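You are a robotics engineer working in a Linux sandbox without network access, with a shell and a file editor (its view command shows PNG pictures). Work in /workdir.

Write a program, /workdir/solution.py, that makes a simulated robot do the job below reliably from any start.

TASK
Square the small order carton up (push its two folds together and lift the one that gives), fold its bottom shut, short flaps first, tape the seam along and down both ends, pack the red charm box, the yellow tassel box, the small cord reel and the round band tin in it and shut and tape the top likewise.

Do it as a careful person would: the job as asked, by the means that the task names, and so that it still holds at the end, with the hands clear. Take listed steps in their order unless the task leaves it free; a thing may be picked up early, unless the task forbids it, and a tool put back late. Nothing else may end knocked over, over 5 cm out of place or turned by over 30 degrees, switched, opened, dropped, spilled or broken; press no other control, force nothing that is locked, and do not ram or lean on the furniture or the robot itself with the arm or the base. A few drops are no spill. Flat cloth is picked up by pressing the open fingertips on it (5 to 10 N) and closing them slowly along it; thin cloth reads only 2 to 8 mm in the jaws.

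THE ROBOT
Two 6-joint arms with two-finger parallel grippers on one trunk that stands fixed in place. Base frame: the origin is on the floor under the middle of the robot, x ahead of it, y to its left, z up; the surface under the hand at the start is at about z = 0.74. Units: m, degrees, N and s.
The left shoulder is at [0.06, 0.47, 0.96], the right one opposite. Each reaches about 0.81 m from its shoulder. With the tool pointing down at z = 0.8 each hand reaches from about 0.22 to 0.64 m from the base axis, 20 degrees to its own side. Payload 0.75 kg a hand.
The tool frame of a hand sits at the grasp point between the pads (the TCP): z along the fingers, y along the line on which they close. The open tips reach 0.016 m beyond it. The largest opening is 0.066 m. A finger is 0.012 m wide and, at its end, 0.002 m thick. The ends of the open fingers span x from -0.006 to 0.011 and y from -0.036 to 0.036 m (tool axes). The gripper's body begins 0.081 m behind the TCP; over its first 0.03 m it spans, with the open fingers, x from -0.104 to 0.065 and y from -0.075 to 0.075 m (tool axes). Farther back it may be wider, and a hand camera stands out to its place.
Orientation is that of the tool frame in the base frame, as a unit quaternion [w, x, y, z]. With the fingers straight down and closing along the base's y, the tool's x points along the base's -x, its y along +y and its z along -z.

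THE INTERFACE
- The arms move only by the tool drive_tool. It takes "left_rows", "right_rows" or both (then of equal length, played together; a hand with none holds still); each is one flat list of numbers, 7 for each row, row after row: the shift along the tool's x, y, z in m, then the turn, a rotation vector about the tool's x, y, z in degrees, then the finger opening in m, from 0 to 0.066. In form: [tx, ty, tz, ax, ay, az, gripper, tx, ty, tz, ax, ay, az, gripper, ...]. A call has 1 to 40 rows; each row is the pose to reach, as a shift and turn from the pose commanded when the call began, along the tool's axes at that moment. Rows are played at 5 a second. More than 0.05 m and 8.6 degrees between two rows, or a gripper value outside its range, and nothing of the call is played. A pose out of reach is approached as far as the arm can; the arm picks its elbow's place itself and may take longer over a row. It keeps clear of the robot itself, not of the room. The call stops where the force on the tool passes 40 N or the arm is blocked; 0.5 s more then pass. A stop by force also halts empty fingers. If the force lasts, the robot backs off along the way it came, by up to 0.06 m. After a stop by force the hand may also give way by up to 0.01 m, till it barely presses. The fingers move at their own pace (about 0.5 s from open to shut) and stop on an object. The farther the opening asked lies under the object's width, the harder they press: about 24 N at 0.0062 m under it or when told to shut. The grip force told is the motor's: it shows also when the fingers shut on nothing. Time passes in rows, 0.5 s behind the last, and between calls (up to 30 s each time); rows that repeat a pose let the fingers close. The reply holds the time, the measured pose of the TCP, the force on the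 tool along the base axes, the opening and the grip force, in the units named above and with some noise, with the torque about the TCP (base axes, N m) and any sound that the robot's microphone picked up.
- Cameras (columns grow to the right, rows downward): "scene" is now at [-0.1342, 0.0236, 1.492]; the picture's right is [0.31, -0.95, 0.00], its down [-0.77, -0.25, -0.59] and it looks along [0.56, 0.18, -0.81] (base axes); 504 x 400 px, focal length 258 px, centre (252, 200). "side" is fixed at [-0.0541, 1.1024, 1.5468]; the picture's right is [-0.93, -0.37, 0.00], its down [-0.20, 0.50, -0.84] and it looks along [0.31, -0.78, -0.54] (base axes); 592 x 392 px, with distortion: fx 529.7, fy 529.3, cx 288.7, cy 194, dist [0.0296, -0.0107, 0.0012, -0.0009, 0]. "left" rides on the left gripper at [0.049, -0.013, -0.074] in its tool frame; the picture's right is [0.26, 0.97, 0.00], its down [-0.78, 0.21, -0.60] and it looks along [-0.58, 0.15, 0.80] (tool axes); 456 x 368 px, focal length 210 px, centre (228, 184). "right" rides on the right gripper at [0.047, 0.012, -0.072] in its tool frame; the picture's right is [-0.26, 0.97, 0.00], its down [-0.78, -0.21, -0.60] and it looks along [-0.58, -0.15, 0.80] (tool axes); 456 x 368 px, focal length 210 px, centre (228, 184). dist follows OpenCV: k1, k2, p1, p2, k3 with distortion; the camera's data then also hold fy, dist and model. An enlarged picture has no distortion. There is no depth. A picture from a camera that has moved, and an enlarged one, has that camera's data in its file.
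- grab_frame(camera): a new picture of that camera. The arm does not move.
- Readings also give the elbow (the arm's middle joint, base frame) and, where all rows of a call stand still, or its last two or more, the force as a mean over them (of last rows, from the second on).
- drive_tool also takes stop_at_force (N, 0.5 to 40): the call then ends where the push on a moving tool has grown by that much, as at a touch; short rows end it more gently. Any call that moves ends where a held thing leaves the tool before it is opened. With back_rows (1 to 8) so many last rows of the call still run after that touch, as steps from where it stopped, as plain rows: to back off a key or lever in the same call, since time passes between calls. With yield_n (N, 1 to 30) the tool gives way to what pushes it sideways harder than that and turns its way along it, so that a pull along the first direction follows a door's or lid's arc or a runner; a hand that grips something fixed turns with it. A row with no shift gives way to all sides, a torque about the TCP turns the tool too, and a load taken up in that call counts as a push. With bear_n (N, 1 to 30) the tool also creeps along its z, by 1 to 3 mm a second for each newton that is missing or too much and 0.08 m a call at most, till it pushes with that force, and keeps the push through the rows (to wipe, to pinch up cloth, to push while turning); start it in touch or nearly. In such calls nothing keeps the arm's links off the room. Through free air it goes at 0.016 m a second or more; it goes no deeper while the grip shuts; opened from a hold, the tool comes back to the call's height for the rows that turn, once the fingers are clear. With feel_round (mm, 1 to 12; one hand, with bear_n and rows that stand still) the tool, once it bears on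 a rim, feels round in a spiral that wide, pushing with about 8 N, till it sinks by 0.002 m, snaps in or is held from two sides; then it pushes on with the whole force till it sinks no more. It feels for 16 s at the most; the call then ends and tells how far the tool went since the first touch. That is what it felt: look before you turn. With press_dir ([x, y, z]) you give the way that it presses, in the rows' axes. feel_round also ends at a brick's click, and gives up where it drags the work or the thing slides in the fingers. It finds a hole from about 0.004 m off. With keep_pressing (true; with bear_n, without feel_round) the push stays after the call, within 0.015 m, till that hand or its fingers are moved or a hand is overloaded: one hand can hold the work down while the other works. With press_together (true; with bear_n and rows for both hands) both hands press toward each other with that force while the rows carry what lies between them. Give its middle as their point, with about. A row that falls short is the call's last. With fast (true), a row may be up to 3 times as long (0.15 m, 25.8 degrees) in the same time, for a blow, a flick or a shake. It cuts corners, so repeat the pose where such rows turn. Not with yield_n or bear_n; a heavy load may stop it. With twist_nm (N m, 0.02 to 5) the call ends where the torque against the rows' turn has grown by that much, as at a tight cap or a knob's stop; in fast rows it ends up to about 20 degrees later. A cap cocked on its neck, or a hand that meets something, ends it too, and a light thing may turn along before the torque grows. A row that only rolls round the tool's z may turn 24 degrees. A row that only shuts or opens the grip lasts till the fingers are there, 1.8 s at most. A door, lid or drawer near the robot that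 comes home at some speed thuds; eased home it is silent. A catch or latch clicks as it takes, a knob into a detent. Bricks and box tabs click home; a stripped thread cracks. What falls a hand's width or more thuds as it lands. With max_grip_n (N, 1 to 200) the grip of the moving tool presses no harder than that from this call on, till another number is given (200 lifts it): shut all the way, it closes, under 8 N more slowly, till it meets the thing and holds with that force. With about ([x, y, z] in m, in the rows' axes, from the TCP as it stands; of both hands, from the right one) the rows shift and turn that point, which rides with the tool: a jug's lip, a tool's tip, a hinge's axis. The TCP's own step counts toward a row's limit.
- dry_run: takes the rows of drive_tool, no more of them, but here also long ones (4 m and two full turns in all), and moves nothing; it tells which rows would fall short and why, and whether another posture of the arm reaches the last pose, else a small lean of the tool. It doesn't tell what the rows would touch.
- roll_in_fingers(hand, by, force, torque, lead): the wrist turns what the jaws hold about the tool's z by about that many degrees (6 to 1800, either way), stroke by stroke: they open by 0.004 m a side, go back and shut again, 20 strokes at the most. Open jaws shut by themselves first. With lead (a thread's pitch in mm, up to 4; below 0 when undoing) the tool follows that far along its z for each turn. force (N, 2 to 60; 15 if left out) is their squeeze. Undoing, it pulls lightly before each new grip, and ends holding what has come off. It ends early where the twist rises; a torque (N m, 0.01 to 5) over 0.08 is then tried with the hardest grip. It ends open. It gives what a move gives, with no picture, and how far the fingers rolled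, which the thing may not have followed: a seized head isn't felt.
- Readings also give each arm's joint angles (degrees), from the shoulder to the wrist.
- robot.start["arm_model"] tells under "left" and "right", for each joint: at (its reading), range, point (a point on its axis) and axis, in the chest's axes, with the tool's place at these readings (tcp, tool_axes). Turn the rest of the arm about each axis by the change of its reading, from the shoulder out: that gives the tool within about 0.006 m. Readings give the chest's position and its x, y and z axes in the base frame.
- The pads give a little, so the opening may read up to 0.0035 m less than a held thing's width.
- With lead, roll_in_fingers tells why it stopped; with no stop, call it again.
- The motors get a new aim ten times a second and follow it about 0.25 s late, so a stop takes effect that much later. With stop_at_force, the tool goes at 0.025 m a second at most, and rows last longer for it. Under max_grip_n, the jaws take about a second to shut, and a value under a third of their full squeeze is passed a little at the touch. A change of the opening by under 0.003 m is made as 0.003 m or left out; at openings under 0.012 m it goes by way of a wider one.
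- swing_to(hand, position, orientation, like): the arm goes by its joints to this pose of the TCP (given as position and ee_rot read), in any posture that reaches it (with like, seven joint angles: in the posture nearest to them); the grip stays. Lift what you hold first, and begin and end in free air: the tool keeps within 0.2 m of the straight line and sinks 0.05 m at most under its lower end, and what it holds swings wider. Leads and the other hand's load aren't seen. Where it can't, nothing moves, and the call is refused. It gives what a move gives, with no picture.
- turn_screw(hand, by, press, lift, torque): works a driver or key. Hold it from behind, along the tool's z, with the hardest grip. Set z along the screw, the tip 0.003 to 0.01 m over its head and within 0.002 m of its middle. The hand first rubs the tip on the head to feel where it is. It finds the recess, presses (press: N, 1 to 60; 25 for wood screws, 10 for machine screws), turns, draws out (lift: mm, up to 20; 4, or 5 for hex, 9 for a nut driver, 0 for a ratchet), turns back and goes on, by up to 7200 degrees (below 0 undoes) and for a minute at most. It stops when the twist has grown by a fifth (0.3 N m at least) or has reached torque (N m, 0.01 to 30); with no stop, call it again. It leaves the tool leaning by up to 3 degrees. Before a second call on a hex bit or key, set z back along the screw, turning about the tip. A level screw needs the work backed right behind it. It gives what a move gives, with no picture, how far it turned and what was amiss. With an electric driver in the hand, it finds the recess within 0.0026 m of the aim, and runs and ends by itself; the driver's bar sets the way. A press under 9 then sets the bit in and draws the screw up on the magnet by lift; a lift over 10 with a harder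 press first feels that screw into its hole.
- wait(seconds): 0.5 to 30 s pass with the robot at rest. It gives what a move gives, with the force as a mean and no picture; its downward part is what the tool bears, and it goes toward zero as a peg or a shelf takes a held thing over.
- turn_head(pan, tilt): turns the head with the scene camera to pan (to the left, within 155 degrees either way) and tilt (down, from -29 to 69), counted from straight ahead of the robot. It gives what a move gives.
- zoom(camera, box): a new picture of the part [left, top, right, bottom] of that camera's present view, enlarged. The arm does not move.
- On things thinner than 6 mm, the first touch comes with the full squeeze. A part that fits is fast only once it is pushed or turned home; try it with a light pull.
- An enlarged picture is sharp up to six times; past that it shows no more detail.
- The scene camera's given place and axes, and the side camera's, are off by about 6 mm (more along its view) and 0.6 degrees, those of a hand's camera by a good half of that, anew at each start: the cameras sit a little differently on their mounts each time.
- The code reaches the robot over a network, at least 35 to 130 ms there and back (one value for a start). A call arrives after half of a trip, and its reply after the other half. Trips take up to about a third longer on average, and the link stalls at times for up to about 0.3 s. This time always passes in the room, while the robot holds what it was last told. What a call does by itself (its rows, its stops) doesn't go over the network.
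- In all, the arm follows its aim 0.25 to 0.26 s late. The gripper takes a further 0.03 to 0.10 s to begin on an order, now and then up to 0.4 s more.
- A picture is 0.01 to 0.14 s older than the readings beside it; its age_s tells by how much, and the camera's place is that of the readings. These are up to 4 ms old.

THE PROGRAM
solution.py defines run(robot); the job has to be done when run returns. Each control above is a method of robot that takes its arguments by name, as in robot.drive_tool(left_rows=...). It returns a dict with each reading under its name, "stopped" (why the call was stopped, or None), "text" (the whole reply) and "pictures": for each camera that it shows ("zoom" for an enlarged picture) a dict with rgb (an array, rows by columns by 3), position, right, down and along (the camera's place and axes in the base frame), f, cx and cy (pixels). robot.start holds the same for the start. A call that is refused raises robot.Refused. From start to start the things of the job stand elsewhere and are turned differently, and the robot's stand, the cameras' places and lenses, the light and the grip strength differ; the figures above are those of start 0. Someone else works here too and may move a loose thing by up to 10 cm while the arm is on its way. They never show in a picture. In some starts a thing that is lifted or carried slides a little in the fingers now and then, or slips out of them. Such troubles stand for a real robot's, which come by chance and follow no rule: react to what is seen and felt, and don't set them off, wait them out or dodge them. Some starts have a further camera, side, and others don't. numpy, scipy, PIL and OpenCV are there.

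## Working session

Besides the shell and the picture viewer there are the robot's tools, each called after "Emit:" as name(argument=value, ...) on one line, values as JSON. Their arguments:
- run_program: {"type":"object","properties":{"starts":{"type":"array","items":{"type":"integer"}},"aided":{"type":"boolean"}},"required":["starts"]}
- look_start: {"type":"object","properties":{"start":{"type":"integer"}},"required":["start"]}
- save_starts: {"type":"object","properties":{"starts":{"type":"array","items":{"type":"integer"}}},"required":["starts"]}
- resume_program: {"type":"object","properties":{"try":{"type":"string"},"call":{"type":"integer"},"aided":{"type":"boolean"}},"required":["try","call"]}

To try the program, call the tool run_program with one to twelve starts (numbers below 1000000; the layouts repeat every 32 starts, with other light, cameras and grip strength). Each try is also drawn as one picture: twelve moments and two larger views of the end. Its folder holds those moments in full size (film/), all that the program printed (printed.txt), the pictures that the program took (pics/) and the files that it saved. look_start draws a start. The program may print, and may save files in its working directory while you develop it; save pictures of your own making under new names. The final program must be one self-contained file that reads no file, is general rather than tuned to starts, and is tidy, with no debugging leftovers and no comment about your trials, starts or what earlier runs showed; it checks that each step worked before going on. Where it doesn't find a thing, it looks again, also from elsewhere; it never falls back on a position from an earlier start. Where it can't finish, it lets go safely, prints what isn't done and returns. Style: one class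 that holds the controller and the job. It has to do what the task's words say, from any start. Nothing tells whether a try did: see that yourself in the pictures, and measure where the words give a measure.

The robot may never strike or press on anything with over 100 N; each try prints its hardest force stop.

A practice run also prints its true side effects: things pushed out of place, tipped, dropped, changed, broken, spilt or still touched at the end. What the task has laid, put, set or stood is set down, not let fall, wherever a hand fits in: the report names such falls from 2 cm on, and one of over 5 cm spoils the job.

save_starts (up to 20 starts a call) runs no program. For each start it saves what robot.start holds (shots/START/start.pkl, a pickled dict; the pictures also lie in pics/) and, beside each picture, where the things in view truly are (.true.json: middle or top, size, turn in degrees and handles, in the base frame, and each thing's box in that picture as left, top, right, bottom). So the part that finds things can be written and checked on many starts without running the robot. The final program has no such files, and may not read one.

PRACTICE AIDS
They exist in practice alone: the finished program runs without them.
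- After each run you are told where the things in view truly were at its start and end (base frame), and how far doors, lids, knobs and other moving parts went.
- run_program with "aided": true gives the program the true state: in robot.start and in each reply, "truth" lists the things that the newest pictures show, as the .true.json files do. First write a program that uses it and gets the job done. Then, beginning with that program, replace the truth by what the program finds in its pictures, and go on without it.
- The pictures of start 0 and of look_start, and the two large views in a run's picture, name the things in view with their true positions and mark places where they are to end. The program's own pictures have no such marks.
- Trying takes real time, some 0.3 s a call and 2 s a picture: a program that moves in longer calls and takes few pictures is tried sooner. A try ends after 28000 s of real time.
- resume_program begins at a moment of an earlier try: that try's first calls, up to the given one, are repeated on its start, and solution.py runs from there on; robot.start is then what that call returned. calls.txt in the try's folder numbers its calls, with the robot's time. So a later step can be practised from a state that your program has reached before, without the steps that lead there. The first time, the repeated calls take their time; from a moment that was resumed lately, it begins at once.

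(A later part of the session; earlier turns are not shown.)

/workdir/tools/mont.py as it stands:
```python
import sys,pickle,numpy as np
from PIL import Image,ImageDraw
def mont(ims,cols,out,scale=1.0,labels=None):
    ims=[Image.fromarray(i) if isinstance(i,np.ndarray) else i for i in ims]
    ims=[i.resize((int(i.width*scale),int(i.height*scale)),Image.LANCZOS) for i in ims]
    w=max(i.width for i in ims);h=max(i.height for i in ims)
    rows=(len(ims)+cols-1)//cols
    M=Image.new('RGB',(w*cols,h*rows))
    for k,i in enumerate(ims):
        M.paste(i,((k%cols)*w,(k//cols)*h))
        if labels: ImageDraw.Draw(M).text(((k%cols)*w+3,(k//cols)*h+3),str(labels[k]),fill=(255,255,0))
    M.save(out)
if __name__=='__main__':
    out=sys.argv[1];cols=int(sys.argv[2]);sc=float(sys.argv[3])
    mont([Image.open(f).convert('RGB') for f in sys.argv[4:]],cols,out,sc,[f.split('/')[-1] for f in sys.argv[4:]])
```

View /workdir/view/a.png

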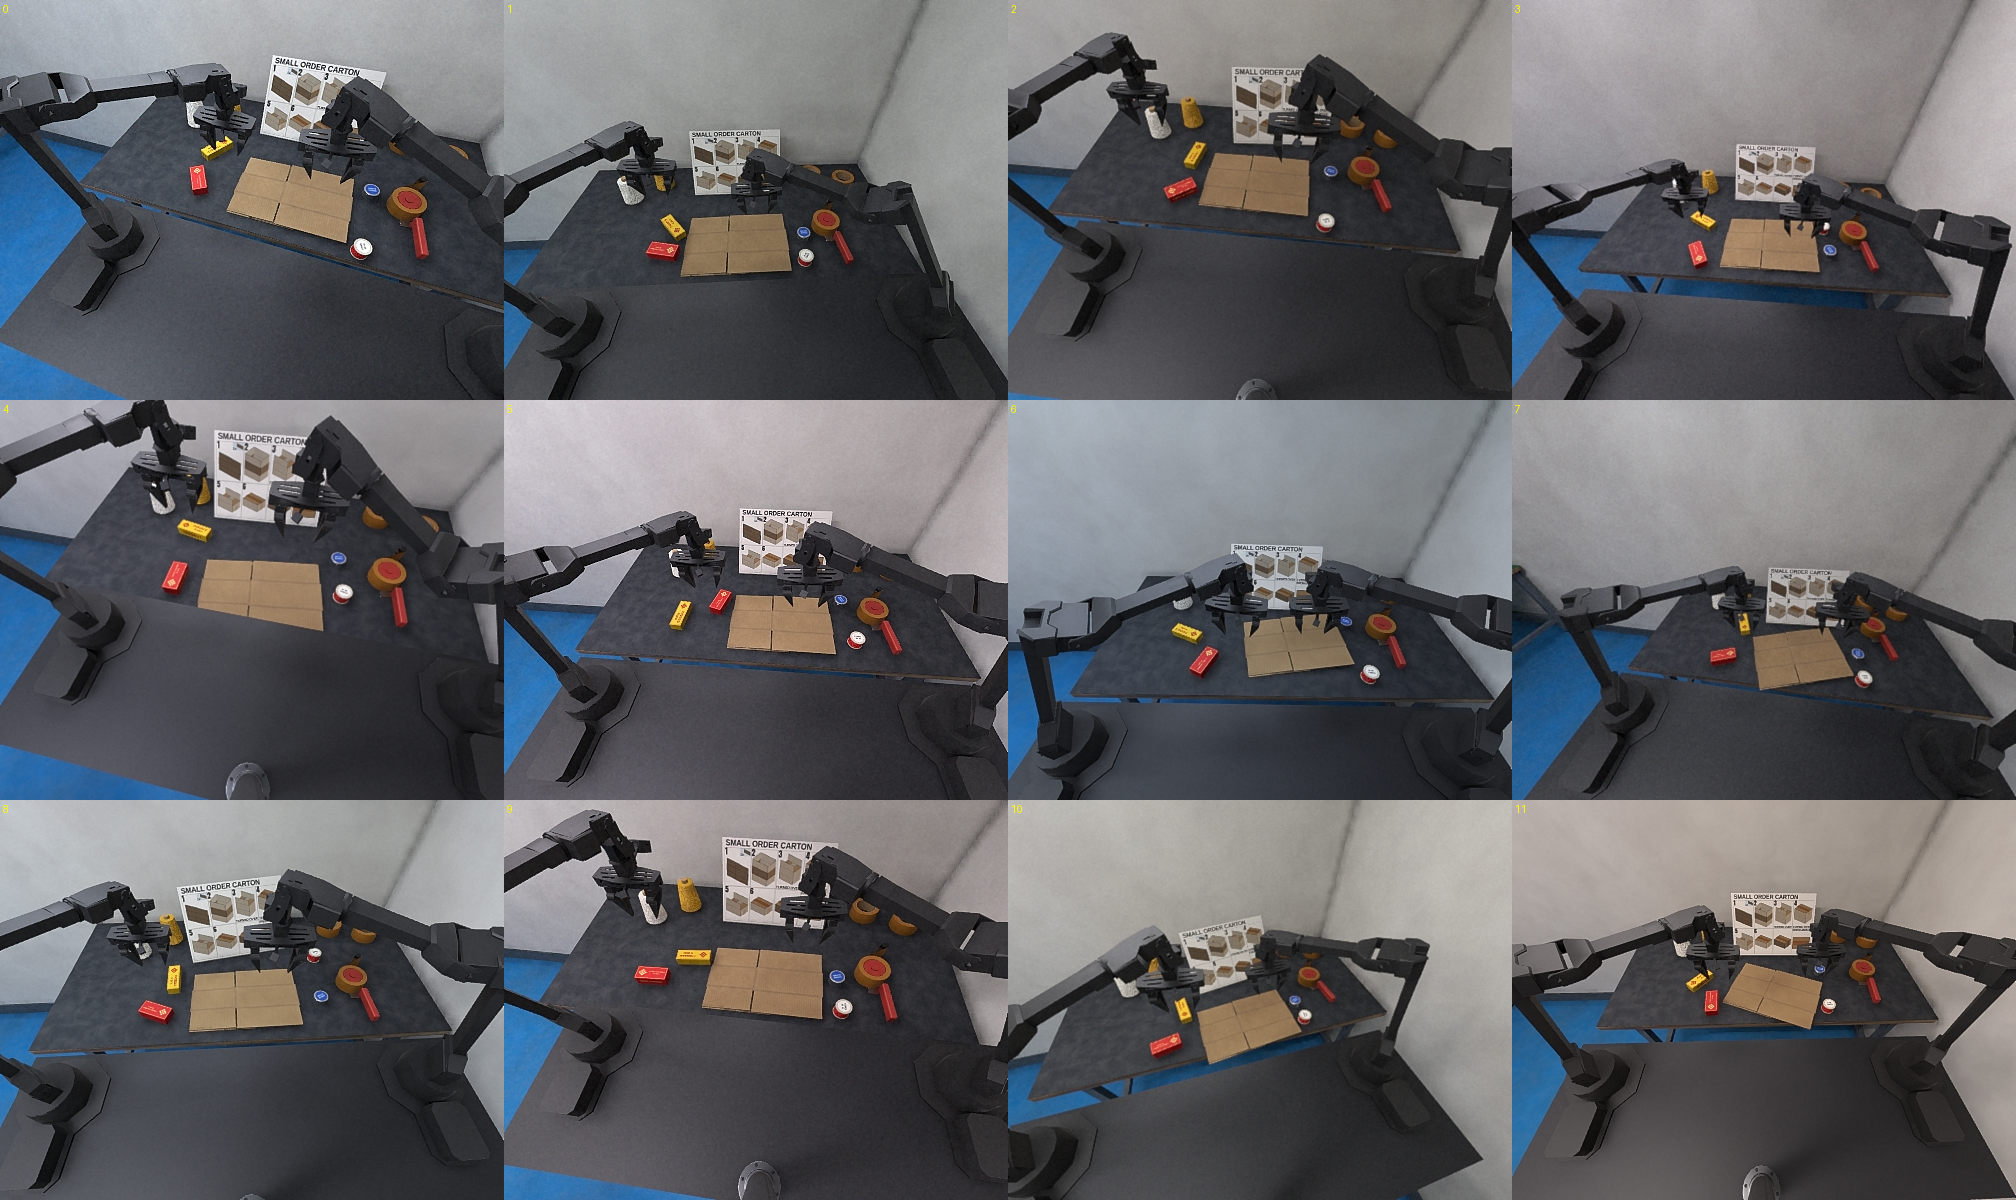

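```bash
cd /workdir; cat > solution.py <<'E'
import numpy as np, json, time
from scipy.spatial.transform import Rotation as Rot
from PIL import Image
def run(robot):
    print(robot.start.keys())
    print(json.dumps(robot.start.get('truth'),default=str))
    r=robot.swing_to(hand='left',position=[0.25,0.45,1.1],orientation=[0,0,1,0]); print(r['text'])
    r=robot.swing_to(hand='right',position=[0.25,-0.6,1.1],orientation=[0,0,1,0]); print(r['text'])
    r=robot.turn_head(pan=0,tilt=45)
    r=robot.grab_frame(camera='scene'); p=r['pictures']['scene']
    print(json.dumps(r.get('truth'),default=str))
    def proj(P,p):
        d=np.array(P)-p['position']; z=d@p['along']
        return p['cx']+p['f']*(d@p['right'])/z, p['cy']+p['f']*(d@p['down'])/z
    def zm(cam,p,P,h):
        u,v=proj(P,p); 
        r=robot.zoom(camera=cam,box=[int(u-h),int(v-h*0.8),int(u+h),int(v+h*0.8)])
        print({k:(v.shape if k=='rgb' else v) for k,v in r['pictures']['zoom'].items()})
    zm('scene',p,[0.766,0.05,0.873],60)
    zm('scene',p,[0.411,-0.338,0.769],55)
    zm('scene',p,[0.38,0.02,0.75],80)
    r=robot.grab_frame(camera='side'); p=r['pictures']['side']
    zm('side',p,[0.411,-0.338,0.769],55)
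    zm('side',p,[0.38,0.02,0.75],90)
    r=robot.swing_to(hand='right',position=[0.36,-0.338,0.92],orientation=[0,0,1,0]); print(r['text'])
    r=robot.grab_frame(camera='right');p=r['pictures']['right']
    zm('right',p,[0.47,-0.338,0.769],70)
    r=robot.swing_to(hand='right',position=[0.50,-0.338,0.92],orientation=[0,0,1,0]); print(r['text'])
    r=robot.grab_frame(camera='right');p=r['pictures']['right']
    zm('right',p,[0.5,-0.338,0.769],80)
E
```

```text
(no output)
```

Emit:
run_program(starts=[1], aided=true)

```text
start 1: the program ran to its end; ended at 10 s after 16 calls; force stops 0; side effects: none; picture: runs/003_start1/film.png
truly, at the start (base frame, m): small order carton middle [0.382, 0.135, 0.742], turned -90.0 degrees; red charm box middle [0.344, 0.331, 0.758], turned 79.0 degrees; small order carton inside top [0.337, 0.135, 0.828], turned -90.0 degrees; yellow tassel box middle [0.461, 0.319, 0.756], turned 41.0 degrees; small cord reel middle [0.291, -0.211, 0.759], turned 142.0 degrees; round band tin middle [0.402, -0.225, 0.755], turned -90.0 degrees; small order carton back wall middle [0.382, -0.035, 0.752], turned to 178.0 degrees (shut 90.0, open 0.0); small order carton back bottom flap middle [0.288, -0.035, 0.752], turned to 0.0 degrees (shut 90.0, open 0.0); small order carton back top flap middle [0.476, -0.035, 0.752], turned to 0.0 degrees (shut 90.0, open 0.0); small order carton front bottom flap middle [0.288, 0.135, 0.742], turned to 0.0 degrees (shut 90.0, open 0.0); small order carton left wall middle [0.382, 0.17, 0.749], turned to 2.0 degrees (shut 90.0, open 0.0); small order carton left bottom flap middle [0.292, 0.17, 0.749], turned to 0.0 degrees (shut 90.0, open 0.0); small order carton front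 top flap middle [0.476, 0.135, 0.742], turned to 0.0 degrees (shut 90.0, open 0.0); small order carton left top flap middle [0.472, 0.17, 0.749], turned to 0.0 degrees (shut 90.0, open 0.0); red tape gun middle [0.411, -0.338, 0.769], turned 5.0 degrees; carton leaflet middle [0.766, 0.05, 0.873], turned -90.0 degrees
truly, at the end (base frame, m): red charm box middle [0.344, 0.331, 0.758], turned 79.0 degrees; small order carton inside top [0.337, 0.135, 0.828], turned -90.0 degrees; yellow tassel box middle [0.461, 0.319, 0.756], turned 41.0 degrees; small cord reel middle [0.291, -0.211, 0.759], turned 142.0 degrees; round band tin middle [0.402, -0.225, 0.755], turned -90.0 degrees; red tape gun middle [0.411, -0.338, 0.769], turned 5.0 degrees; spare tape roll middle [0.727, -0.49, 0.764], turned 90.0 degrees; small order carton right top flap middle [0.472, -0.07, 0.745], turned to -0.0 degrees (shut 90.0, open 0.0); spare tape roll middle [0.777, -0.33, 0.764], turned 90.0 degrees; small order carton back top flap middle [0.476, -0.035, 0.752], turned to 0.0 degrees (shut 90.0, open 0.0); small order carton back wall middle [0.382, -0.035, 0.752], turned to 178.0 degrees (shut 90.0, open 0.0); small order carton back bottom flap middle [0.288, -0.035, 0.752], turned to 0.0 degrees (shut 90.0, open 0.0)
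truly, parts that move: small order carton back wall turns from 90 (shut) to 0 (open) degrees: 178 at the start, 178 to 178 on the way, 178 at the end; small order carton back bottom flap turns from 90 (shut) to 0 (open) degrees: 0 at the start, 0 to 0 on the way, 0 at the end; small order carton back top flap turns from 90 (shut) to 0 (open) degrees: 0 at the start, 0 to 0 on the way, 0 at the end; small order carton front bottom flap turns from 90 (shut) to 0 (open) degrees: 0 at the start, 0 to 0 on the way, 0 at the end; small order carton left wall turns from 90 (shut) to 0 (open) degrees: 2 at the start, 2 to 2 on the way, 2 at the end; small order carton left bottom flap turns from 90 (shut) to 0 (open) degrees: 0 at the start, 0 to 0 on the way, 0 at the end; small order carton front top flap turns from 90 (shut) to 0 (open) degrees: 0 at the start, 0 to 0 on the way, 0 at the end; small order carton left top flap turns from 90 (shut) to 0 (open) degrees: 0 at the start, 0 to 0 on the way, 0 at the end
 0.089, 'rgb': (400, 504, 3)}
{'position': array([0.0769, 0.8717, 1.8037]), 'right': array([-0.9501, -0.3121,  0.    ]), 'down': array([-0.239 ,  0.7275, -0.6431]), 'along': array([ 0.2007, -0.611 , -0.7658]), 'f': 2366.9, 'cx': 209.6, 'cy': 634.0, 'age_s': 0.095, 'rgb': (393, 592, 3)}
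{'position': array([0.0769, 0.8717, 1.8037]), 'right': array([-0.9501, -0.3121,  0.    ]), 'down': array([-0.239 ,  0.7275, -0.6431]), 'along': array([ 0.2007, -0.611 , -0.7658]), 'f': 1443.3, 'cx': 319.4, 'cy': 212.7, 'age_s': 0.081, 'rgb': (393, 592, 3)}
t: 7.9
left_position: [0.2515, 0.4497, 1.0969]
left_ee_rot: [-0.007, -0.001, 1.0, 0.001]
left_force: [0.4, -0.4, -0.1]
left_moment: [0.03, -0.03, 0.02]
left_finger_gap: 0.0659
left_gripper_force: 0.1
left_joint angles: [6.1, -30.4, 0.0, 111.2, 0.0, 100.1, 6.1]
left_elbow: [-0.04, 0.481, 1.2489]
right_position: [0.3595, -0.3389, 0.9198]
right_ee_rot: [-0.003, 0.0, 1.0, 0.0]
right_force: [0.9, -0.2, 1.1]
right_moment: [0.0, 0.05, 0.02]
right_finger_gap: 0.0659
right_gripper_force: 0.0
right_joint angles: [23.6, 0.6, 0.0, 117.2, 0.1, 62.5, 23.5]
right_elbow: [0.1169, -0.4451, 1.2589]
chest position: [-0.0, 0.0, 0.9601]
chest axes: [[1.0, 0.0, 0.0], [0.0, 1.0, 0.0], [0.0, 0.0, 1.0]]
head pan, tilt: [0.0, 45.1]
{'position': array([ 0.3109, -0.3262,  0.9939]), 'right': array([ 0.2549,  0.967 , -0.0025]), 'down': array([ 0.7788, -0.2038,  0.5931]), 'along': array([ 0.573 , -0.1532, -0.8051]), 'f': 682.6, 'cx': 156.3, 'cy': 203.5, 'age_s': 0.108, 'rgb': (368, 456, 3)}
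t: 9.6
left_position: [0.2514, 0.4497, 1.0968]
left_ee_rot: [-0.008, -0.001, 1.0, 0.001]
left_force: [1.5, -0.4, 0.2]
left_moment: [0.03, -0.05, 0.02]
left_finger_gap: 0.0659
left_gripper_force: 0.0
left_joint angles: [6.1, -30.4, 0.0, 111.2, 0.0, 100.1, 6.1]
left_elbow: [-0.04, 0.481, 1.2489]
right_position: [0.4953, -0.3387, 0.9133]
right_ee_rot: [-0.008, 0.001, 1.0, -0.002]
right_force: [-2.9, -0.2, -0.7]
right_moment: [0.02, -0.03, -0.01]
right_finger_gap: 0.0659
right_gripper_force: 0.0
right_joint angles: [16.8, 23.6, 0.0, 85.5, 0.1, 71.9, 16.8]
right_elbow: [0.227, -0.42, 1.2108]
chest position: [-0.0, 0.0, 0.9601]
chest axes: [[1.0, 0.0, 0.0], [0.0, 1.0, 0.0], [0.0, 0.0, 1.0]]
head pan, tilt: [0.0, 45.1]
{'position': array([ 0.4482, -0.3255,  0.9881]), 'right': array([ 0.2571,  0.9664, -0.0081]), 'down': array([ 0.7849, -0.2039,  0.5852]), 'along': array([ 0.5639, -0.1568, -0.8108]), 'f': 597.3, 'cx': 219.4, 'cy': 429.1, 'age_s': 0.113, 'rgb': (368, 456, 3)}
```

```bash
cd /workdir; ls runs runs/003_start1 runs/003_start1/pics runs/003_start1/film; cat runs/003_start1/calls.txt; head -c 7000 runs/003_start1/printed.txt
```

```text
runs:
003_start1

runs/003_start1:
calls.txt
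film
film.png
pics
printed.txt
solution.py

runs/003_start1/film:
00_0s.png
01_0s.png
02_5s.png
03_5s.png
04_5s.png
05_5s.png
06_5s.png
07_5s.png
08_5s.png
09_5s.png
10_10s.png
11_10s.png

runs/003_start1/pics:
000_left.json
000_left.png
000_right.json
000_right.png
000_scene.json
000_scene.png
000_side.json
000_side.png
005_scene.json
005_scene.png
006_zoom.json
006_zoom.png
007_zoom.json
007_zoom.png
008_zoom.json
008_zoom.png
009_side.json
009_side.png
010_zoom.json
010_zoom.png
011_zoom.json
011_zoom.png
013_right.json
013_right.png
014_zoom.json
014_zoom.png
016_right.json
016_right.png
017_zoom.json
017_zoom.png
1 1.4 s swing_to
2 4.0 s swing_to
3 5.2 s turn_head
4 5.3 s grab_frame
5 5.4 s zoom
6 5.5 s zoom
7 5.6 s zoom
8 5.7 s grab_frame
9 5.8 s zoom
10 6.0 s zoom
11 7.9 s swing_to
12 8.0 s grab_frame
13 8.1 s zoom
14 9.6 s swing_to
15 9.7 s grab_frame
16 9.8 s zoom
dict_keys(['stopped', 'text', 't', 'left_position', 'left_ee_rot', 'left_force', 'left_moment', 'left_finger_gap', 'left_gripper_force', 'left_joint angles', 'left_elbow', 'right_position', 'right_ee_rot', 'right_force', 'right_moment', 'right_finger_gap', 'right_gripper_force', 'right_joint angles', 'right_elbow', 'chest position', 'chest axes', 'head pan, tilt', 'truth', 'pictures', 'arm_model'])
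[{"name": "small order carton", "centre": [0.382, 0.135, 0.742], "size": [0.24, 0.101, 0.004], "yaw": -90.0, "tilt": 0, "foot_top_z": [0.74, 0.743]}, {"name": "red charm box", "centre": [0.344, 0.331, 0.758], "size": [0.11, 0.052, 0.036], "yaw": 79.0, "tilt": 0, "foot_top_z": [0.74, 0.776]}, {"name": "small order carton inside", "top": [0.337, 0.135, 0.828], "size": [0.228, 0.158], "yaw": -90.0}, {"name": "yellow tassel box", "centre": [0.461, 0.319, 0.756], "size": [0.125, 0.045, 0.032], "yaw": 41.0, "tilt": 0, "foot_top_z": [0.74, 0.772]}, {"name": "small cord reel", "centre": [0.291, -0.211, 0.759], "size": [0.054, 0.054, 0.038], "yaw": 142.0, "tilt": 0, "foot_top_z": [0.74, 0.778]}, {"name": "round band tin", "centre": [0.402, -0.225, 0.755], "size": [0.054, 0.054, 0.03], "yaw": -90.0, "tilt": 0, "foot_top_z": [0.74, 0.77]}, {"name": "small order carton back wall", "centre": [0.382, -0.035, 0.752], "moves": "turns", "axis": [-1.0, 0.0, 0.0], "pivot": [0.382, -0.155, 0.75], "now": 178.0, "shut_open": [90.0, 0.0]}, {"name": "small order carton back bottom flap", "centre": [0.288, -0.035, 0.752], "handles": [[0.253, -0.074, 0.752]], "moves": "turns", "axis": [0.0, -1.0, 0.0], "pivot": [0.331, -0.035, 0.752], "now": 0.0, "shut_open": [90.0, 0.0]}, {"name": "small order carton back top flap", "centre": [0.476, -0.035, 0.752], "handles": [[0.511, -0.035, 0.752]], "moves": "turns", "axis": [0.0, 1.0, 0.0], "pivot": [0.433, -0.035, 0.752], "now": 0.0, "shut_open": [90.0, 0.0]}, {"name": "small order carton front bottom flap", "centre": [0.288, 0.135, 0.742], "handles": [[0.253, 0.174, 0.742]], "moves": "turns", "axis": [0.0, 1.0, 0.0], "pivot": [0.331, 0.135, 0.742], "now": 0.0, "shut_open": [90.0, 0.0]}, {"name": "small order carton left wall", "centre": [0.382, 0.17, 0.749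], "moves": "turns", "axis": [-1.0, 0.0, 0.0], "pivot": [0.382, 0.085, 0.75], "now": 2.0, "shut_open": [90.0, 0.0]}, {"name": "small order carton left bottom flap", "centre": [0.292, 0.17, 0.749], "handles": [[0.257, 0.143, 0.75]], "moves": "turns", "axis": [0.0, -1.0, 0.03], "pivot": [0.335, 0.17, 0.749], "now": 0.0, "shut_open": [90.0, 0.0]}, {"name": "small order carton front top flap", "centre": [0.476, 0.135, 0.742], "handles": [[0.511, 0.135, 0.742]], "moves": "turns", "axis": [0.0, -1.0, 0.0], "pivot": [0.433, 0.135, 0.742], "now": 0.0, "shut_open": [90.0, 0.0]}, {"name": "small order carton left top flap", "centre": [0.472, 0.17, 0.749], "handles": [[0.507, 0.17, 0.749]], "moves": "turns", "axis": [0.0, 1.0, -0.03], "pivot": [0.429, 0.17, 0.749], "now": 0.0, "shut_open": [90.0, 0.0]}, {"name": "red tape gun", "centre": [0.411, -0.338, 0.769], "size": [0.307, 0.125, 0.058], "yaw": 5.0, "tilt": 0, "foot_top_z": [0.74, 0.798], "handles": [[0.319, -0.363, 0.769]]}, {"name": "carton leaflet", "centre": [0.766, 0.05, 0.873], "size": [0.42, 0.193, 0.265], "yaw": -90.0, "tilt": 0, "foot_top_z": [0.74, 1.005]}]
t: 1.4
left_position: [0.2525, 0.4494, 1.0979]
left_ee_rot: [-0.005, -0.001, 1.0, 0.001]
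left_force: [1.4, 0.7, 1.4]
left_moment: [-0.01, -0.06, -0.01]
left_finger_gap: 0.0659
left_gripper_force: 0.0
left_joint angles: [6.1, -30.3, 0.0, 111.0, 0.0, 100.0, 6.1]
left_elbow: [-0.039, 0.481, 1.249]
right_position: [0.3506, -0.0318, 0.9768]
right_ee_rot: [-0.006, -0.004, 1.0, -0.009]
right_force: [-1.6, -2.9, -1.3]
right_moment: [0.05, -0.09, 0.02]
right_finger_gap: 0.0659
right_gripper_force: 0.1
right_joint angles: [56.4, 37.7, 0.0, 49.4, 0.1, 94.2, 56.0]
right_elbow: [0.1869, -0.2781, 1.161]
chest position: [-0.0002, -0.0002, 0.9601]
chest axes: [[1.0, 0.0001, 0.0], [-0.0001, 1.0, 0.0], [0.0, 0.0, 1.0]]
head pan, tilt: [-1.9, 45.7]
t: 4.0
left_position: [0.2519, 0.4496, 1.0972]
left_ee_rot: [-0.007, -0.001, 1.0, 0.001]
left_force: [1.8, -0.4, 0.3]
left_moment: [-0.02, -0.06, 0.01]
left_finger_gap: 0.0659
left_gripper_force: 0.1
left_joint angles: [6.1, -30.4, 0.0, 111.1, 0.0, 100.1, 6.1]
left_elbow: [-0.04, 0.481, 1.2489]
right_position: [0.2698, -0.5717, 1.0997]
right_ee_rot: [0.011, -0.106, 0.994, 0.016]
right_force: [14.4, 23.0, 4.8]
right_moment: [-2.14, 0.95, 1.07]
right_finger_gap: 0.0659
right_gripper_force: 0.0
right_joint angles: [-27.8, -23.4, 0.0, 105.7, 2.3, 97.7, -39.8]
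right_elbow: [0.003, -0.44, 1.259]
chest position: [0.0004, 0.0008, 0.9599]
chest axes: [[1.0, 0.0, -0.0004], [0.0, 1.0, -0.0009], [0.0004, 0.0009, 1.0]]
head pan, tilt: [-1.9, 45.7]
[{"name": "small order carton", "centre": [0.382, 0.135, 0.742], "size": [0.24, 0.101, 0.004], "yaw": -90.0, "tilt": 0, "foot_top_z": [0.74, 0.743]}, {"name": "red charm box", "centre": [0.344, 0.331, 0.758], "size": [0.11, 0.052, 0.036], "yaw": 79.0, "tilt": 0, "foot_top_z": [0.74, 0.776]}, {"name": "small order carton inside", "top": [0.337, 0.135, 0.828], "size": [0.228, 0.158], "yaw": -90.0}, {"name": "yellow tassel box", "centre": [0.461, 0.319, 0.756], "size": [0.125, 0.045, 0.032], "yaw": 41.0, "tilt": 0, "foot_top_z": [0.74, 0.772]}, {"name": "small cord reel", "centre": [0.291, -0.211, 0.759], "size": [0.054, 0.054, 0.038], "yaw": 142.0, "tilt": 0, "foot_top_z": [0.74, 0.778]}, {"name": "round band tin", "centre": [0.402, -0.225, 0.755], "size": [0.054, 0.054, 0.03], "yaw": -90.0, "tilt": 0, "foot_top_z": [0.74, 0.77]}, {"name": "red tape gun", "centre": [0.411, -0.338, 0.769], "size": [0.307, 0.125, 0.058], "yaw": 5.0, "tilt": 0, "foot_top_z": [0.74, 0.798], "handles": [[0.319, -0.363, 0.769]]}]
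{'position': array([-1.2100e-01,  1.3000e-03,  1.5048e+00]), 'right': array([-5.e-04, -1.e+00,  9.e-04]), 'down': array([-7.081e-01, -3.000e-04, -7.061e-01]), 'along': array([ 0.7061, -0.001 , -0.7081]), 'f': 918.5, 'cx': 297.8, 'cy': 358.3, 'age_s': 0.079, 'rgb': (400, 504, 3)}
{'position': array([-1.2100e-01,  1.3000e-03,  1.5048e+00]), 'right': array([-5.e-04, -1.e+00,  9.e-04]), 'down': array([-7.081e-01, -3.000e-04, -7.061e-01]), 'along': array([ 0.7061, -0.001 , -0.7081]), 'f': 1002.0, 'cx': -125.3, 'cy': 40.9, 'age_s': 0.089, 'rgb': (400, 504, 3)}
{'position': array([-1.2100e-01,  1.3000e-03,  1.5048e+00]), 'right': array([-5.e-04, -1.e+00,  9.e-04]), 'down': array([-7.081e-01, -3.000e-04, -7.061e-01]), 'along': array([ 0.7061, -0.001 , -0.7081]), 'f': 688.9, 'cx': 267.6, 'cy': 62.5, 'age_s': 0.089, 'rgb': (400, 504, 3)}
{'position': array([0.0769, 0.8717, 1.8037]), 'right': array([-0.9501, -0.3121,  0.    ]), 'down': array([-0.239 ,  0.7275, -0.6431]), 'along': array([ 0.2007, -0.611 , -0.7658]), 'f': 2366.9, 'cx': 209.6, 'cy': 634.0, 'age_s': 0.095, 'rgb': (393, 592, 3)}
{'position': array([0.0769, 0.8717, 1.8037]), 'right': array([-0.9
```

```bash
cd /workdir; P=runs/003_start1/pics; python3 tools/mont.py view/a.png 2 1.7 $P/006_zoom.png $P/007_zoom.png $P/008_zoom.png $P/005_scene.png;  python3 tools/mont.py view/b.png 3 1.2 $P/010_zoom.png $P/011_zoom.png $P/013_right.png $P/014_zoom.png $P/016_right.png $P/017_zoom.png
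```

```text
(no output)
```

View /workdir/view/a.png

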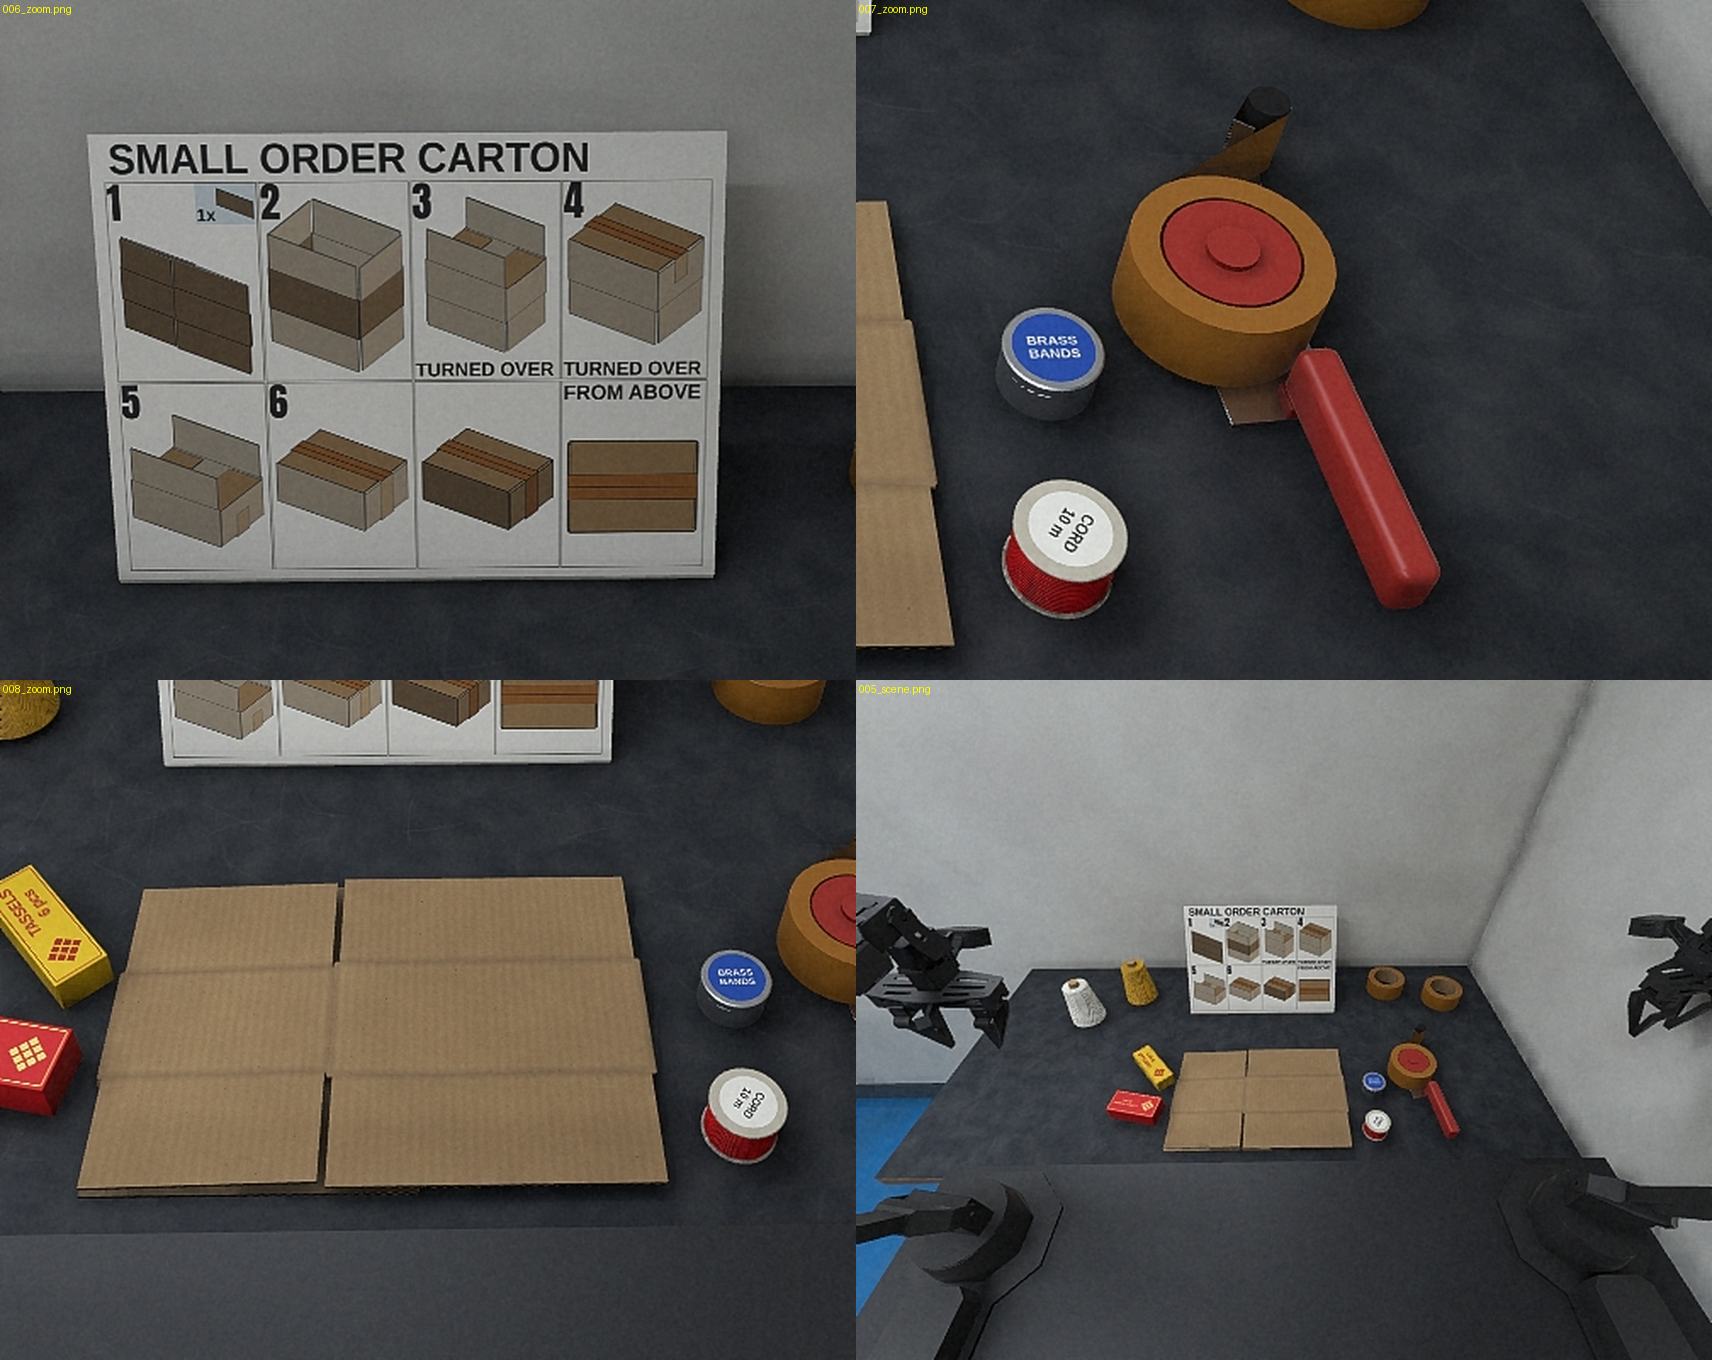

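View /workdir/view/b.png

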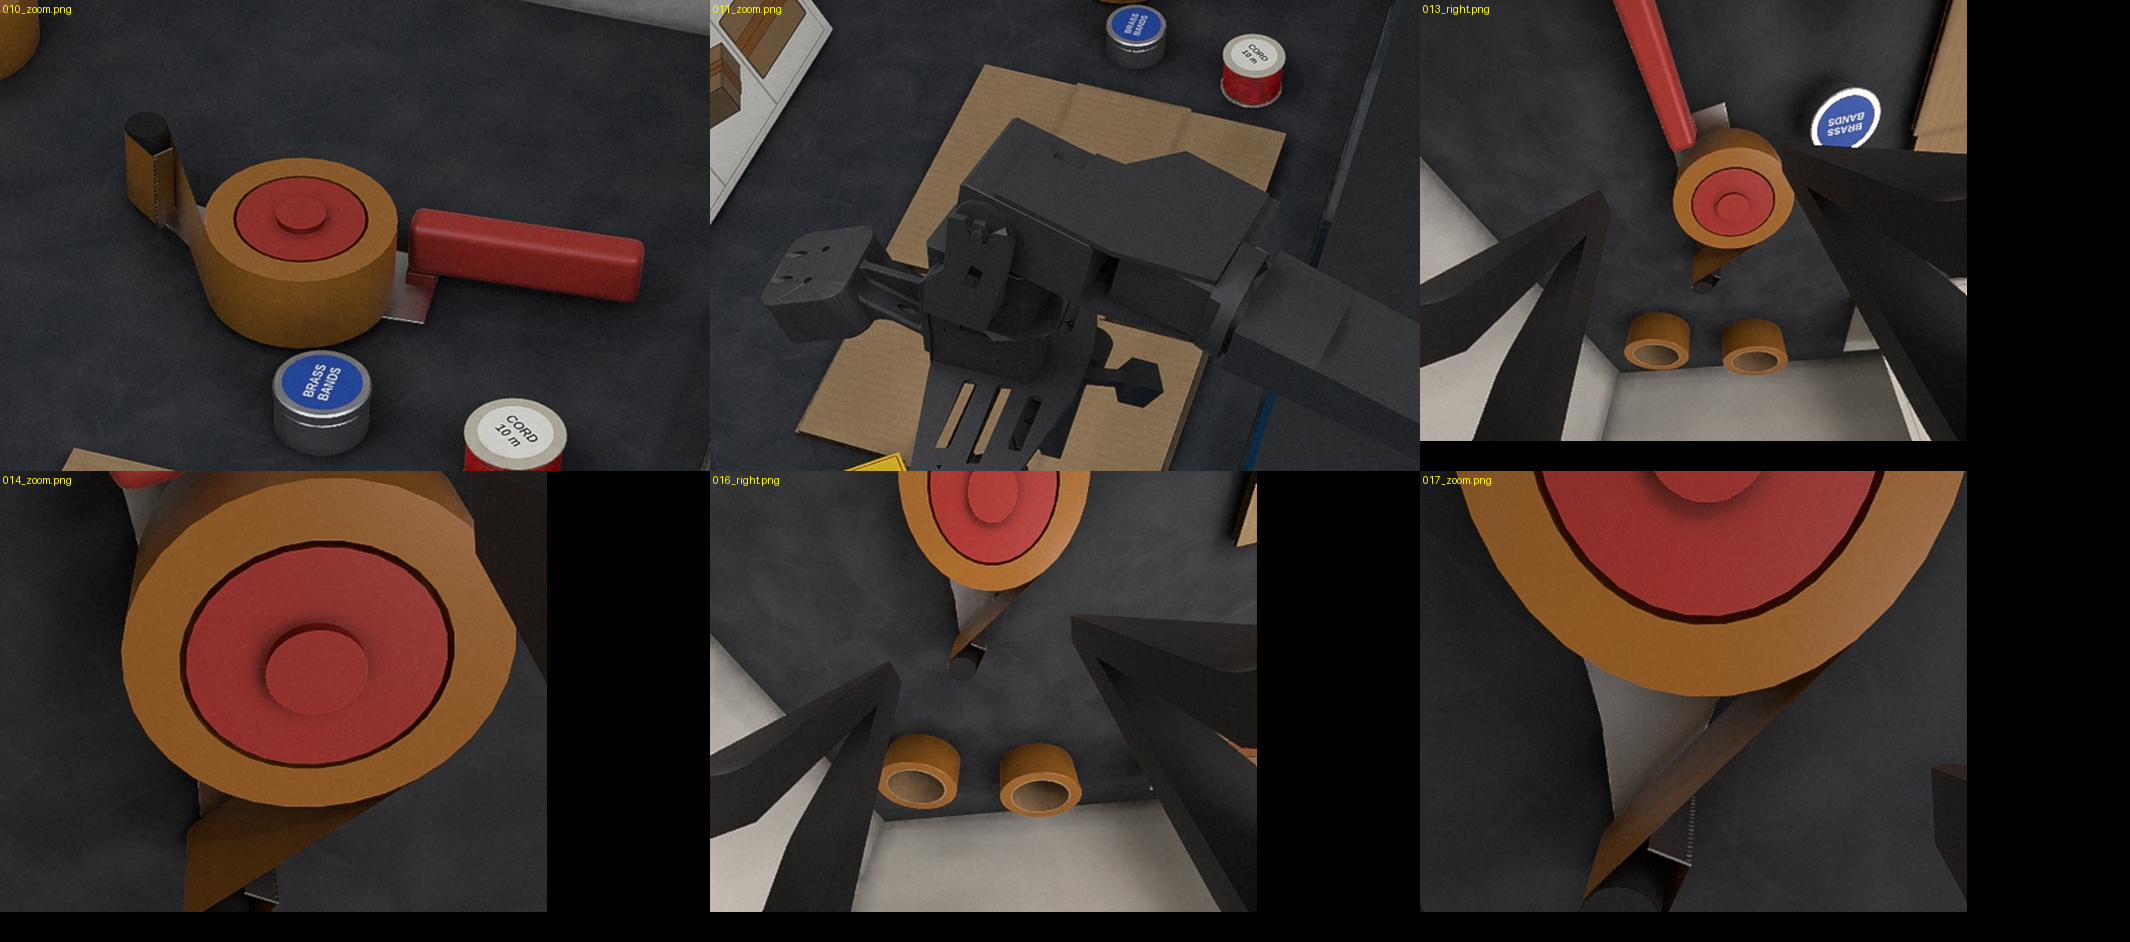

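```bash
cd /workdir; python3 - <<'E'
import sys,json,glob;sys.path.insert(0,'tools')
from mont import *
S=list(range(12,32))
ims=[pickle.load(open(f'shots/{s}/start.pkl','rb'))['pictures']['scene']['rgb'][60:330] for s in S]
mont(ims,4,'view/a.png',1.0,S)
for s in [27,4,30]:
    th={}
    for f in glob.glob(f'shots/{s}/pics/*.true.json'):
        for t in json.load(open(f))['things']: th[t['name']]=t
    for n,t in th.items():
        if 'carton' in n: t.pop('box',0);print(s,t)
E
```

```text
27 {'name': 'small order carton inside', 'top': [0.505, 0.02, 0.828], 'size': [0.228, 0.158], 'yaw': 173.0}
27 {'name': 'small order carton back bottom flap', 'centre': [0.342, 0.09, 0.752], 'handles': [[0.308, 0.13, 0.752]], 'moves': 'turns', 'axis': [-0.99, 0.12, 0.0], 'pivot': [0.337, 0.047, 0.752], 'now': 0.0, 'shut_open': [90.0, 0.0]}
27 {'name': 'small order carton right bottom flap', 'centre': [0.307, 0.091, 0.745], 'handles': [[0.338, 0.122, 0.744]], 'moves': 'turns', 'axis': [0.99, -0.12, -0.03], 'pivot': [0.302, 0.048, 0.745], 'now': -0.0, 'shut_open': [90.0, 0.0]}
27 {'name': 'small order carton back top flap', 'centre': [0.319, -0.096, 0.752], 'handles': [[0.315, -0.13, 0.752]], 'moves': 'turns', 'axis': [0.99, -0.12, 0.0], 'pivot': [0.325, -0.053, 0.752], 'now': 0.0, 'shut_open': [90.0, 0.0]}
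27 {'name': 'small order carton back wall', 'centre': [0.331, -0.003, 0.752], 'moves': 'turns', 'axis': [0.12, 0.99, 0.0], 'pivot': [0.212, 0.012, 0.75], 'now': 178.0, 'shut_open': [90.0, 0.0]}
27 {'name': 'small order carton front bottom flap', 'centre': [0.511, 0.069, 0.742], 'handles': [[0.554, 0.099, 0.742]], 'moves': 'turns', 'axis': [0.99, -0.12, 0.0], 'pivot': [0.506, 0.026, 0.742], 'now': 0.0, 'shut_open': [90.0, 0.0]}
27 {'name': 'small order carton left bottom flap', 'centre': [0.545, 0.061, 0.749], 'handles': [[0.523, 0.099, 0.75]], 'moves': 'turns', 'axis': [-0.99, 0.12, 0.03], 'pivot': [0.54, 0.018, 0.749], 'now': 0.0, 'shut_open': [90.0, 0.0]}
27 {'name': 'small order carton left wall', 'centre': [0.534, -0.028, 0.749], 'moves': 'turns', 'axis': [0.12, 0.99, 0.0], 'pivot': [0.45, -0.018, 0.75], 'now': 2.0, 'shut_open': [90.0, 0.0]}
27 {'name': 'small order carton front top flap', 'centre': [0.488, -0.117, 0.742], 'handles': [[0.483, -0.151, 0.742]], 'moves': 'turns', 'axis': [-0.99, 0.12, 0.0], 'pivot': [0.493, -0.074, 0.742], 'now': 0.0, 'shut_open': [90.0, 0.0]}
27 {'name': 'small order carton left top flap', 'centre': [0.523, -0.117, 0.749], 'handles': [[0.519, -0.152, 0.749]], 'moves': 'turns', 'axis': [0.99, -0.12, -0.03], 'pivot': [0.528, -0.075, 0.749], 'now': 0.0, 'shut_open': [90.0, 0.0]}
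4 {'name': 'small order carton inside', 'top': [0.259, 0.149, 0.828], 'size': [0.228, 0.158], 'yaw': -82.0}
4 {'name': 'small order carton back wall', 'centre': [0.325, -0.014, 0.752], 'moves': 'turns', 'axis': [-0.99, -0.13, 0.0], 'pivot': [0.341, -0.133, 0.75], 'now': 178.0, 'shut_open': [90.0, 0.0]}
4 {'name': 'small order carton back bottom flap', 'centre': [0.232, -0.026, 0.752], 'handles': [[0.203, -0.07, 0.752]], 'moves': 'turns', 'axis': [0.13, -0.99, 0.0], 'pivot': [0.275, -0.021, 0.752], 'now': 0.0, 'shut_open': [90.0, 0.0]}
4 {'name': 'small order carton right wall', 'centre': [0.33, -0.049, 0.745], 'moves': 'turns', 'axis': [-0.99, -0.13, 0.0], 'pivot': [0.319, 0.036, 0.743], 'now': 2.0, 'shut_open': [90.0, 0.0]}
4 {'name': 'small order carton right bottom flap', 'centre': [0.241, -0.061, 0.745], 'handles': [[0.203, -0.038, 0.744]], 'moves': 'turns', 'axis': [-0.13, 0.99, -0.03], 'pivot': [0.284, -0.055, 0.745], 'now': -0.0, 'shut_open': [90.0, 0.0]}
4 {'name': 'small order carton left wall', 'centre': [0.298, 0.189, 0.749], 'moves': 'turns', 'axis': [-0.99, -0.13, 0.0], 'pivot': [0.309, 0.105, 0.75], 'now': 2.0, 'shut_open': [90.0, 0.0]}
4 {'name': 'small order carton left top flap', 'centre': [0.387, 0.201, 0.749], 'handles': [[0.422, 0.206, 0.749]], 'moves': 'turns', 'axis': [-0.13, 0.99, -0.03], 'pivot': [0.344, 0.196, 0.749], 'now': 0.0, 'shut_open': [90.0, 0.0]}
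4 {'name': 'small order carton back top flap', 'centre': [0.418, -0.001, 0.752], 'handles': [[0.453, 0.003, 0.752]], 'moves': 'turns', 'axis': [-0.13, 0.99, 0.0], 'pivot': [0.376, -0.007, 0.752], 'now': 0.0, 'shut_open': [90.0, 0.0]}
4 {'name': 'small order carton right top flap', 'centre': [0.419, -0.037, 0.745], 'handles': [[0.454, -0.032, 0.745]], 'moves': 'turns', 'axis': [0.13, -0.99, 0.03], 'pivot': [0.376, -0.042, 0.745], 'now': -0.0, 'shut_open': [90.0, 0.0]}
4 {'name': 'small order carton left bottom flap', 'centre': [0.209, 0.177, 0.749], 'handles': [[0.178, 0.146, 0.75]], 'moves': 'turns', 'axis': [0.13, -0.99, 0.03], 'pivot': [0.252, 0.183, 0.749], 'now': 0.0, 'shut_open': [90.0, 0.0]}
4 {'name': 'small order carton front top flap', 'centre': [0.396, 0.167, 0.742], 'handles': [[0.43, 0.172, 0.742]], 'moves': 'turns', 'axis': [0.13, -0.99, 0.0], 'pivot': [0.353, 0.161, 0.742], 'now': 0.0, 'shut_open': [90.0, 0.0]}
4 {'name': 'small order carton front bottom flap', 'centre': [0.21, 0.142, 0.742], 'handles': [[0.17, 0.176, 0.742]], 'moves': 'turns', 'axis': [-0.13, 0.99, 0.0], 'pivot': [0.253, 0.148, 0.742], 'now': 0.0, 'shut_open': [90.0, 0.0]}
30 {'name': 'small order carton', 'centre': [0.391, 0.121, 0.742], 'size': [0.24, 0.101, 0.004], 'yaw': -68.0, 'tilt': 0, 'foot_top_z': [0.74, 0.743]}
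30 {'name': 'small order carton inside', 'top': [0.35, 0.104, 0.828], 'size': [0.228, 0.158], 'yaw': -68.0}
30 {'name': 'small order carton back bottom flap', 'centre': [0.369, -0.072, 0.752], 'handles': [[0.352, -0.121, 0.752]], 'moves': 'turns', 'axis': [0.38, -0.92, 0.0], 'pivot': [0.409, -0.055, 0.752], 'now': 0.0, 'shut_open': [90.0, 0.0]}
30 {'name': 'small order carton front bottom flap', 'centre': [0.304, 0.085, 0.742], 'handles': [[0.257, 0.108, 0.742]], 'moves': 'turns', 'axis': [-0.38, 0.92, 0.0], 'pivot': [0.344, 0.102, 0.742], 'now': 0.0, 'shut_open': [90.0, 0.0]}
30 {'name': 'small order carton back wall', 'centre': [0.456, -0.036, 0.752], 'moves': 'turns', 'axis': [-0.92, -0.38, 0.0], 'pivot': [0.502, -0.147, 0.75], 'now': 178.0, 'shut_open': [90.0, 0.0]}
30 {'name': 'small order carton left bottom flap', 'centre': [0.295, 0.119, 0.749], 'handles': [[0.273, 0.081, 0.75]], 'moves': 'turns', 'axis': [0.38, -0.92, 0.03], 'pivot': [0.334, 0.136, 0.749], 'now': 0.0, 'shut_open': [90.0, 0.0]}
30 {'name': 'small order carton left wall', 'centre': [0.378, 0.154, 0.749], 'moves': 'turns', 'axis': [-0.92, -0.38, 0.0], 'pivot': [0.41, 0.075, 0.75], 'now': 2.0, 'shut_open': [90.0, 0.0]}
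30 {'name': 'small order carton left top flap', 'centre': [0.461, 0.188, 0.749], 'handles': [[0.493, 0.201, 0.749]], 'moves': 'turns', 'axis': [-0.38, 0.92, -0.03], 'pivot': [0.421, 0.172, 0.749], 'now': 0.0, 'shut_open': [90.0, 0.0]}
30 {'name': 'small order carton front top flap', 'centre': [0.478, 0.157, 0.742], 'handles': [[0.51, 0.17, 0.742]], 'moves': 'turns', 'axis': [0.38, -0.92, 0.0], 'pivot': [0.438, 0.141, 0.742], 'now': 0.0, 'shut_open': [90.0, 0.0]}
30 {'name': 'small order carton back top flap', 'centre': [0.543, 0.0, 0.752], 'handles': [[0.575, 0.013, 0.752]], 'moves': 'turns', 'axis': [-0.38, 0.92, 0.0], 'pivot': [0.503, -0.016, 0.752], 'now': 0.0, 'shut_open': [90.0, 0.0]}
```

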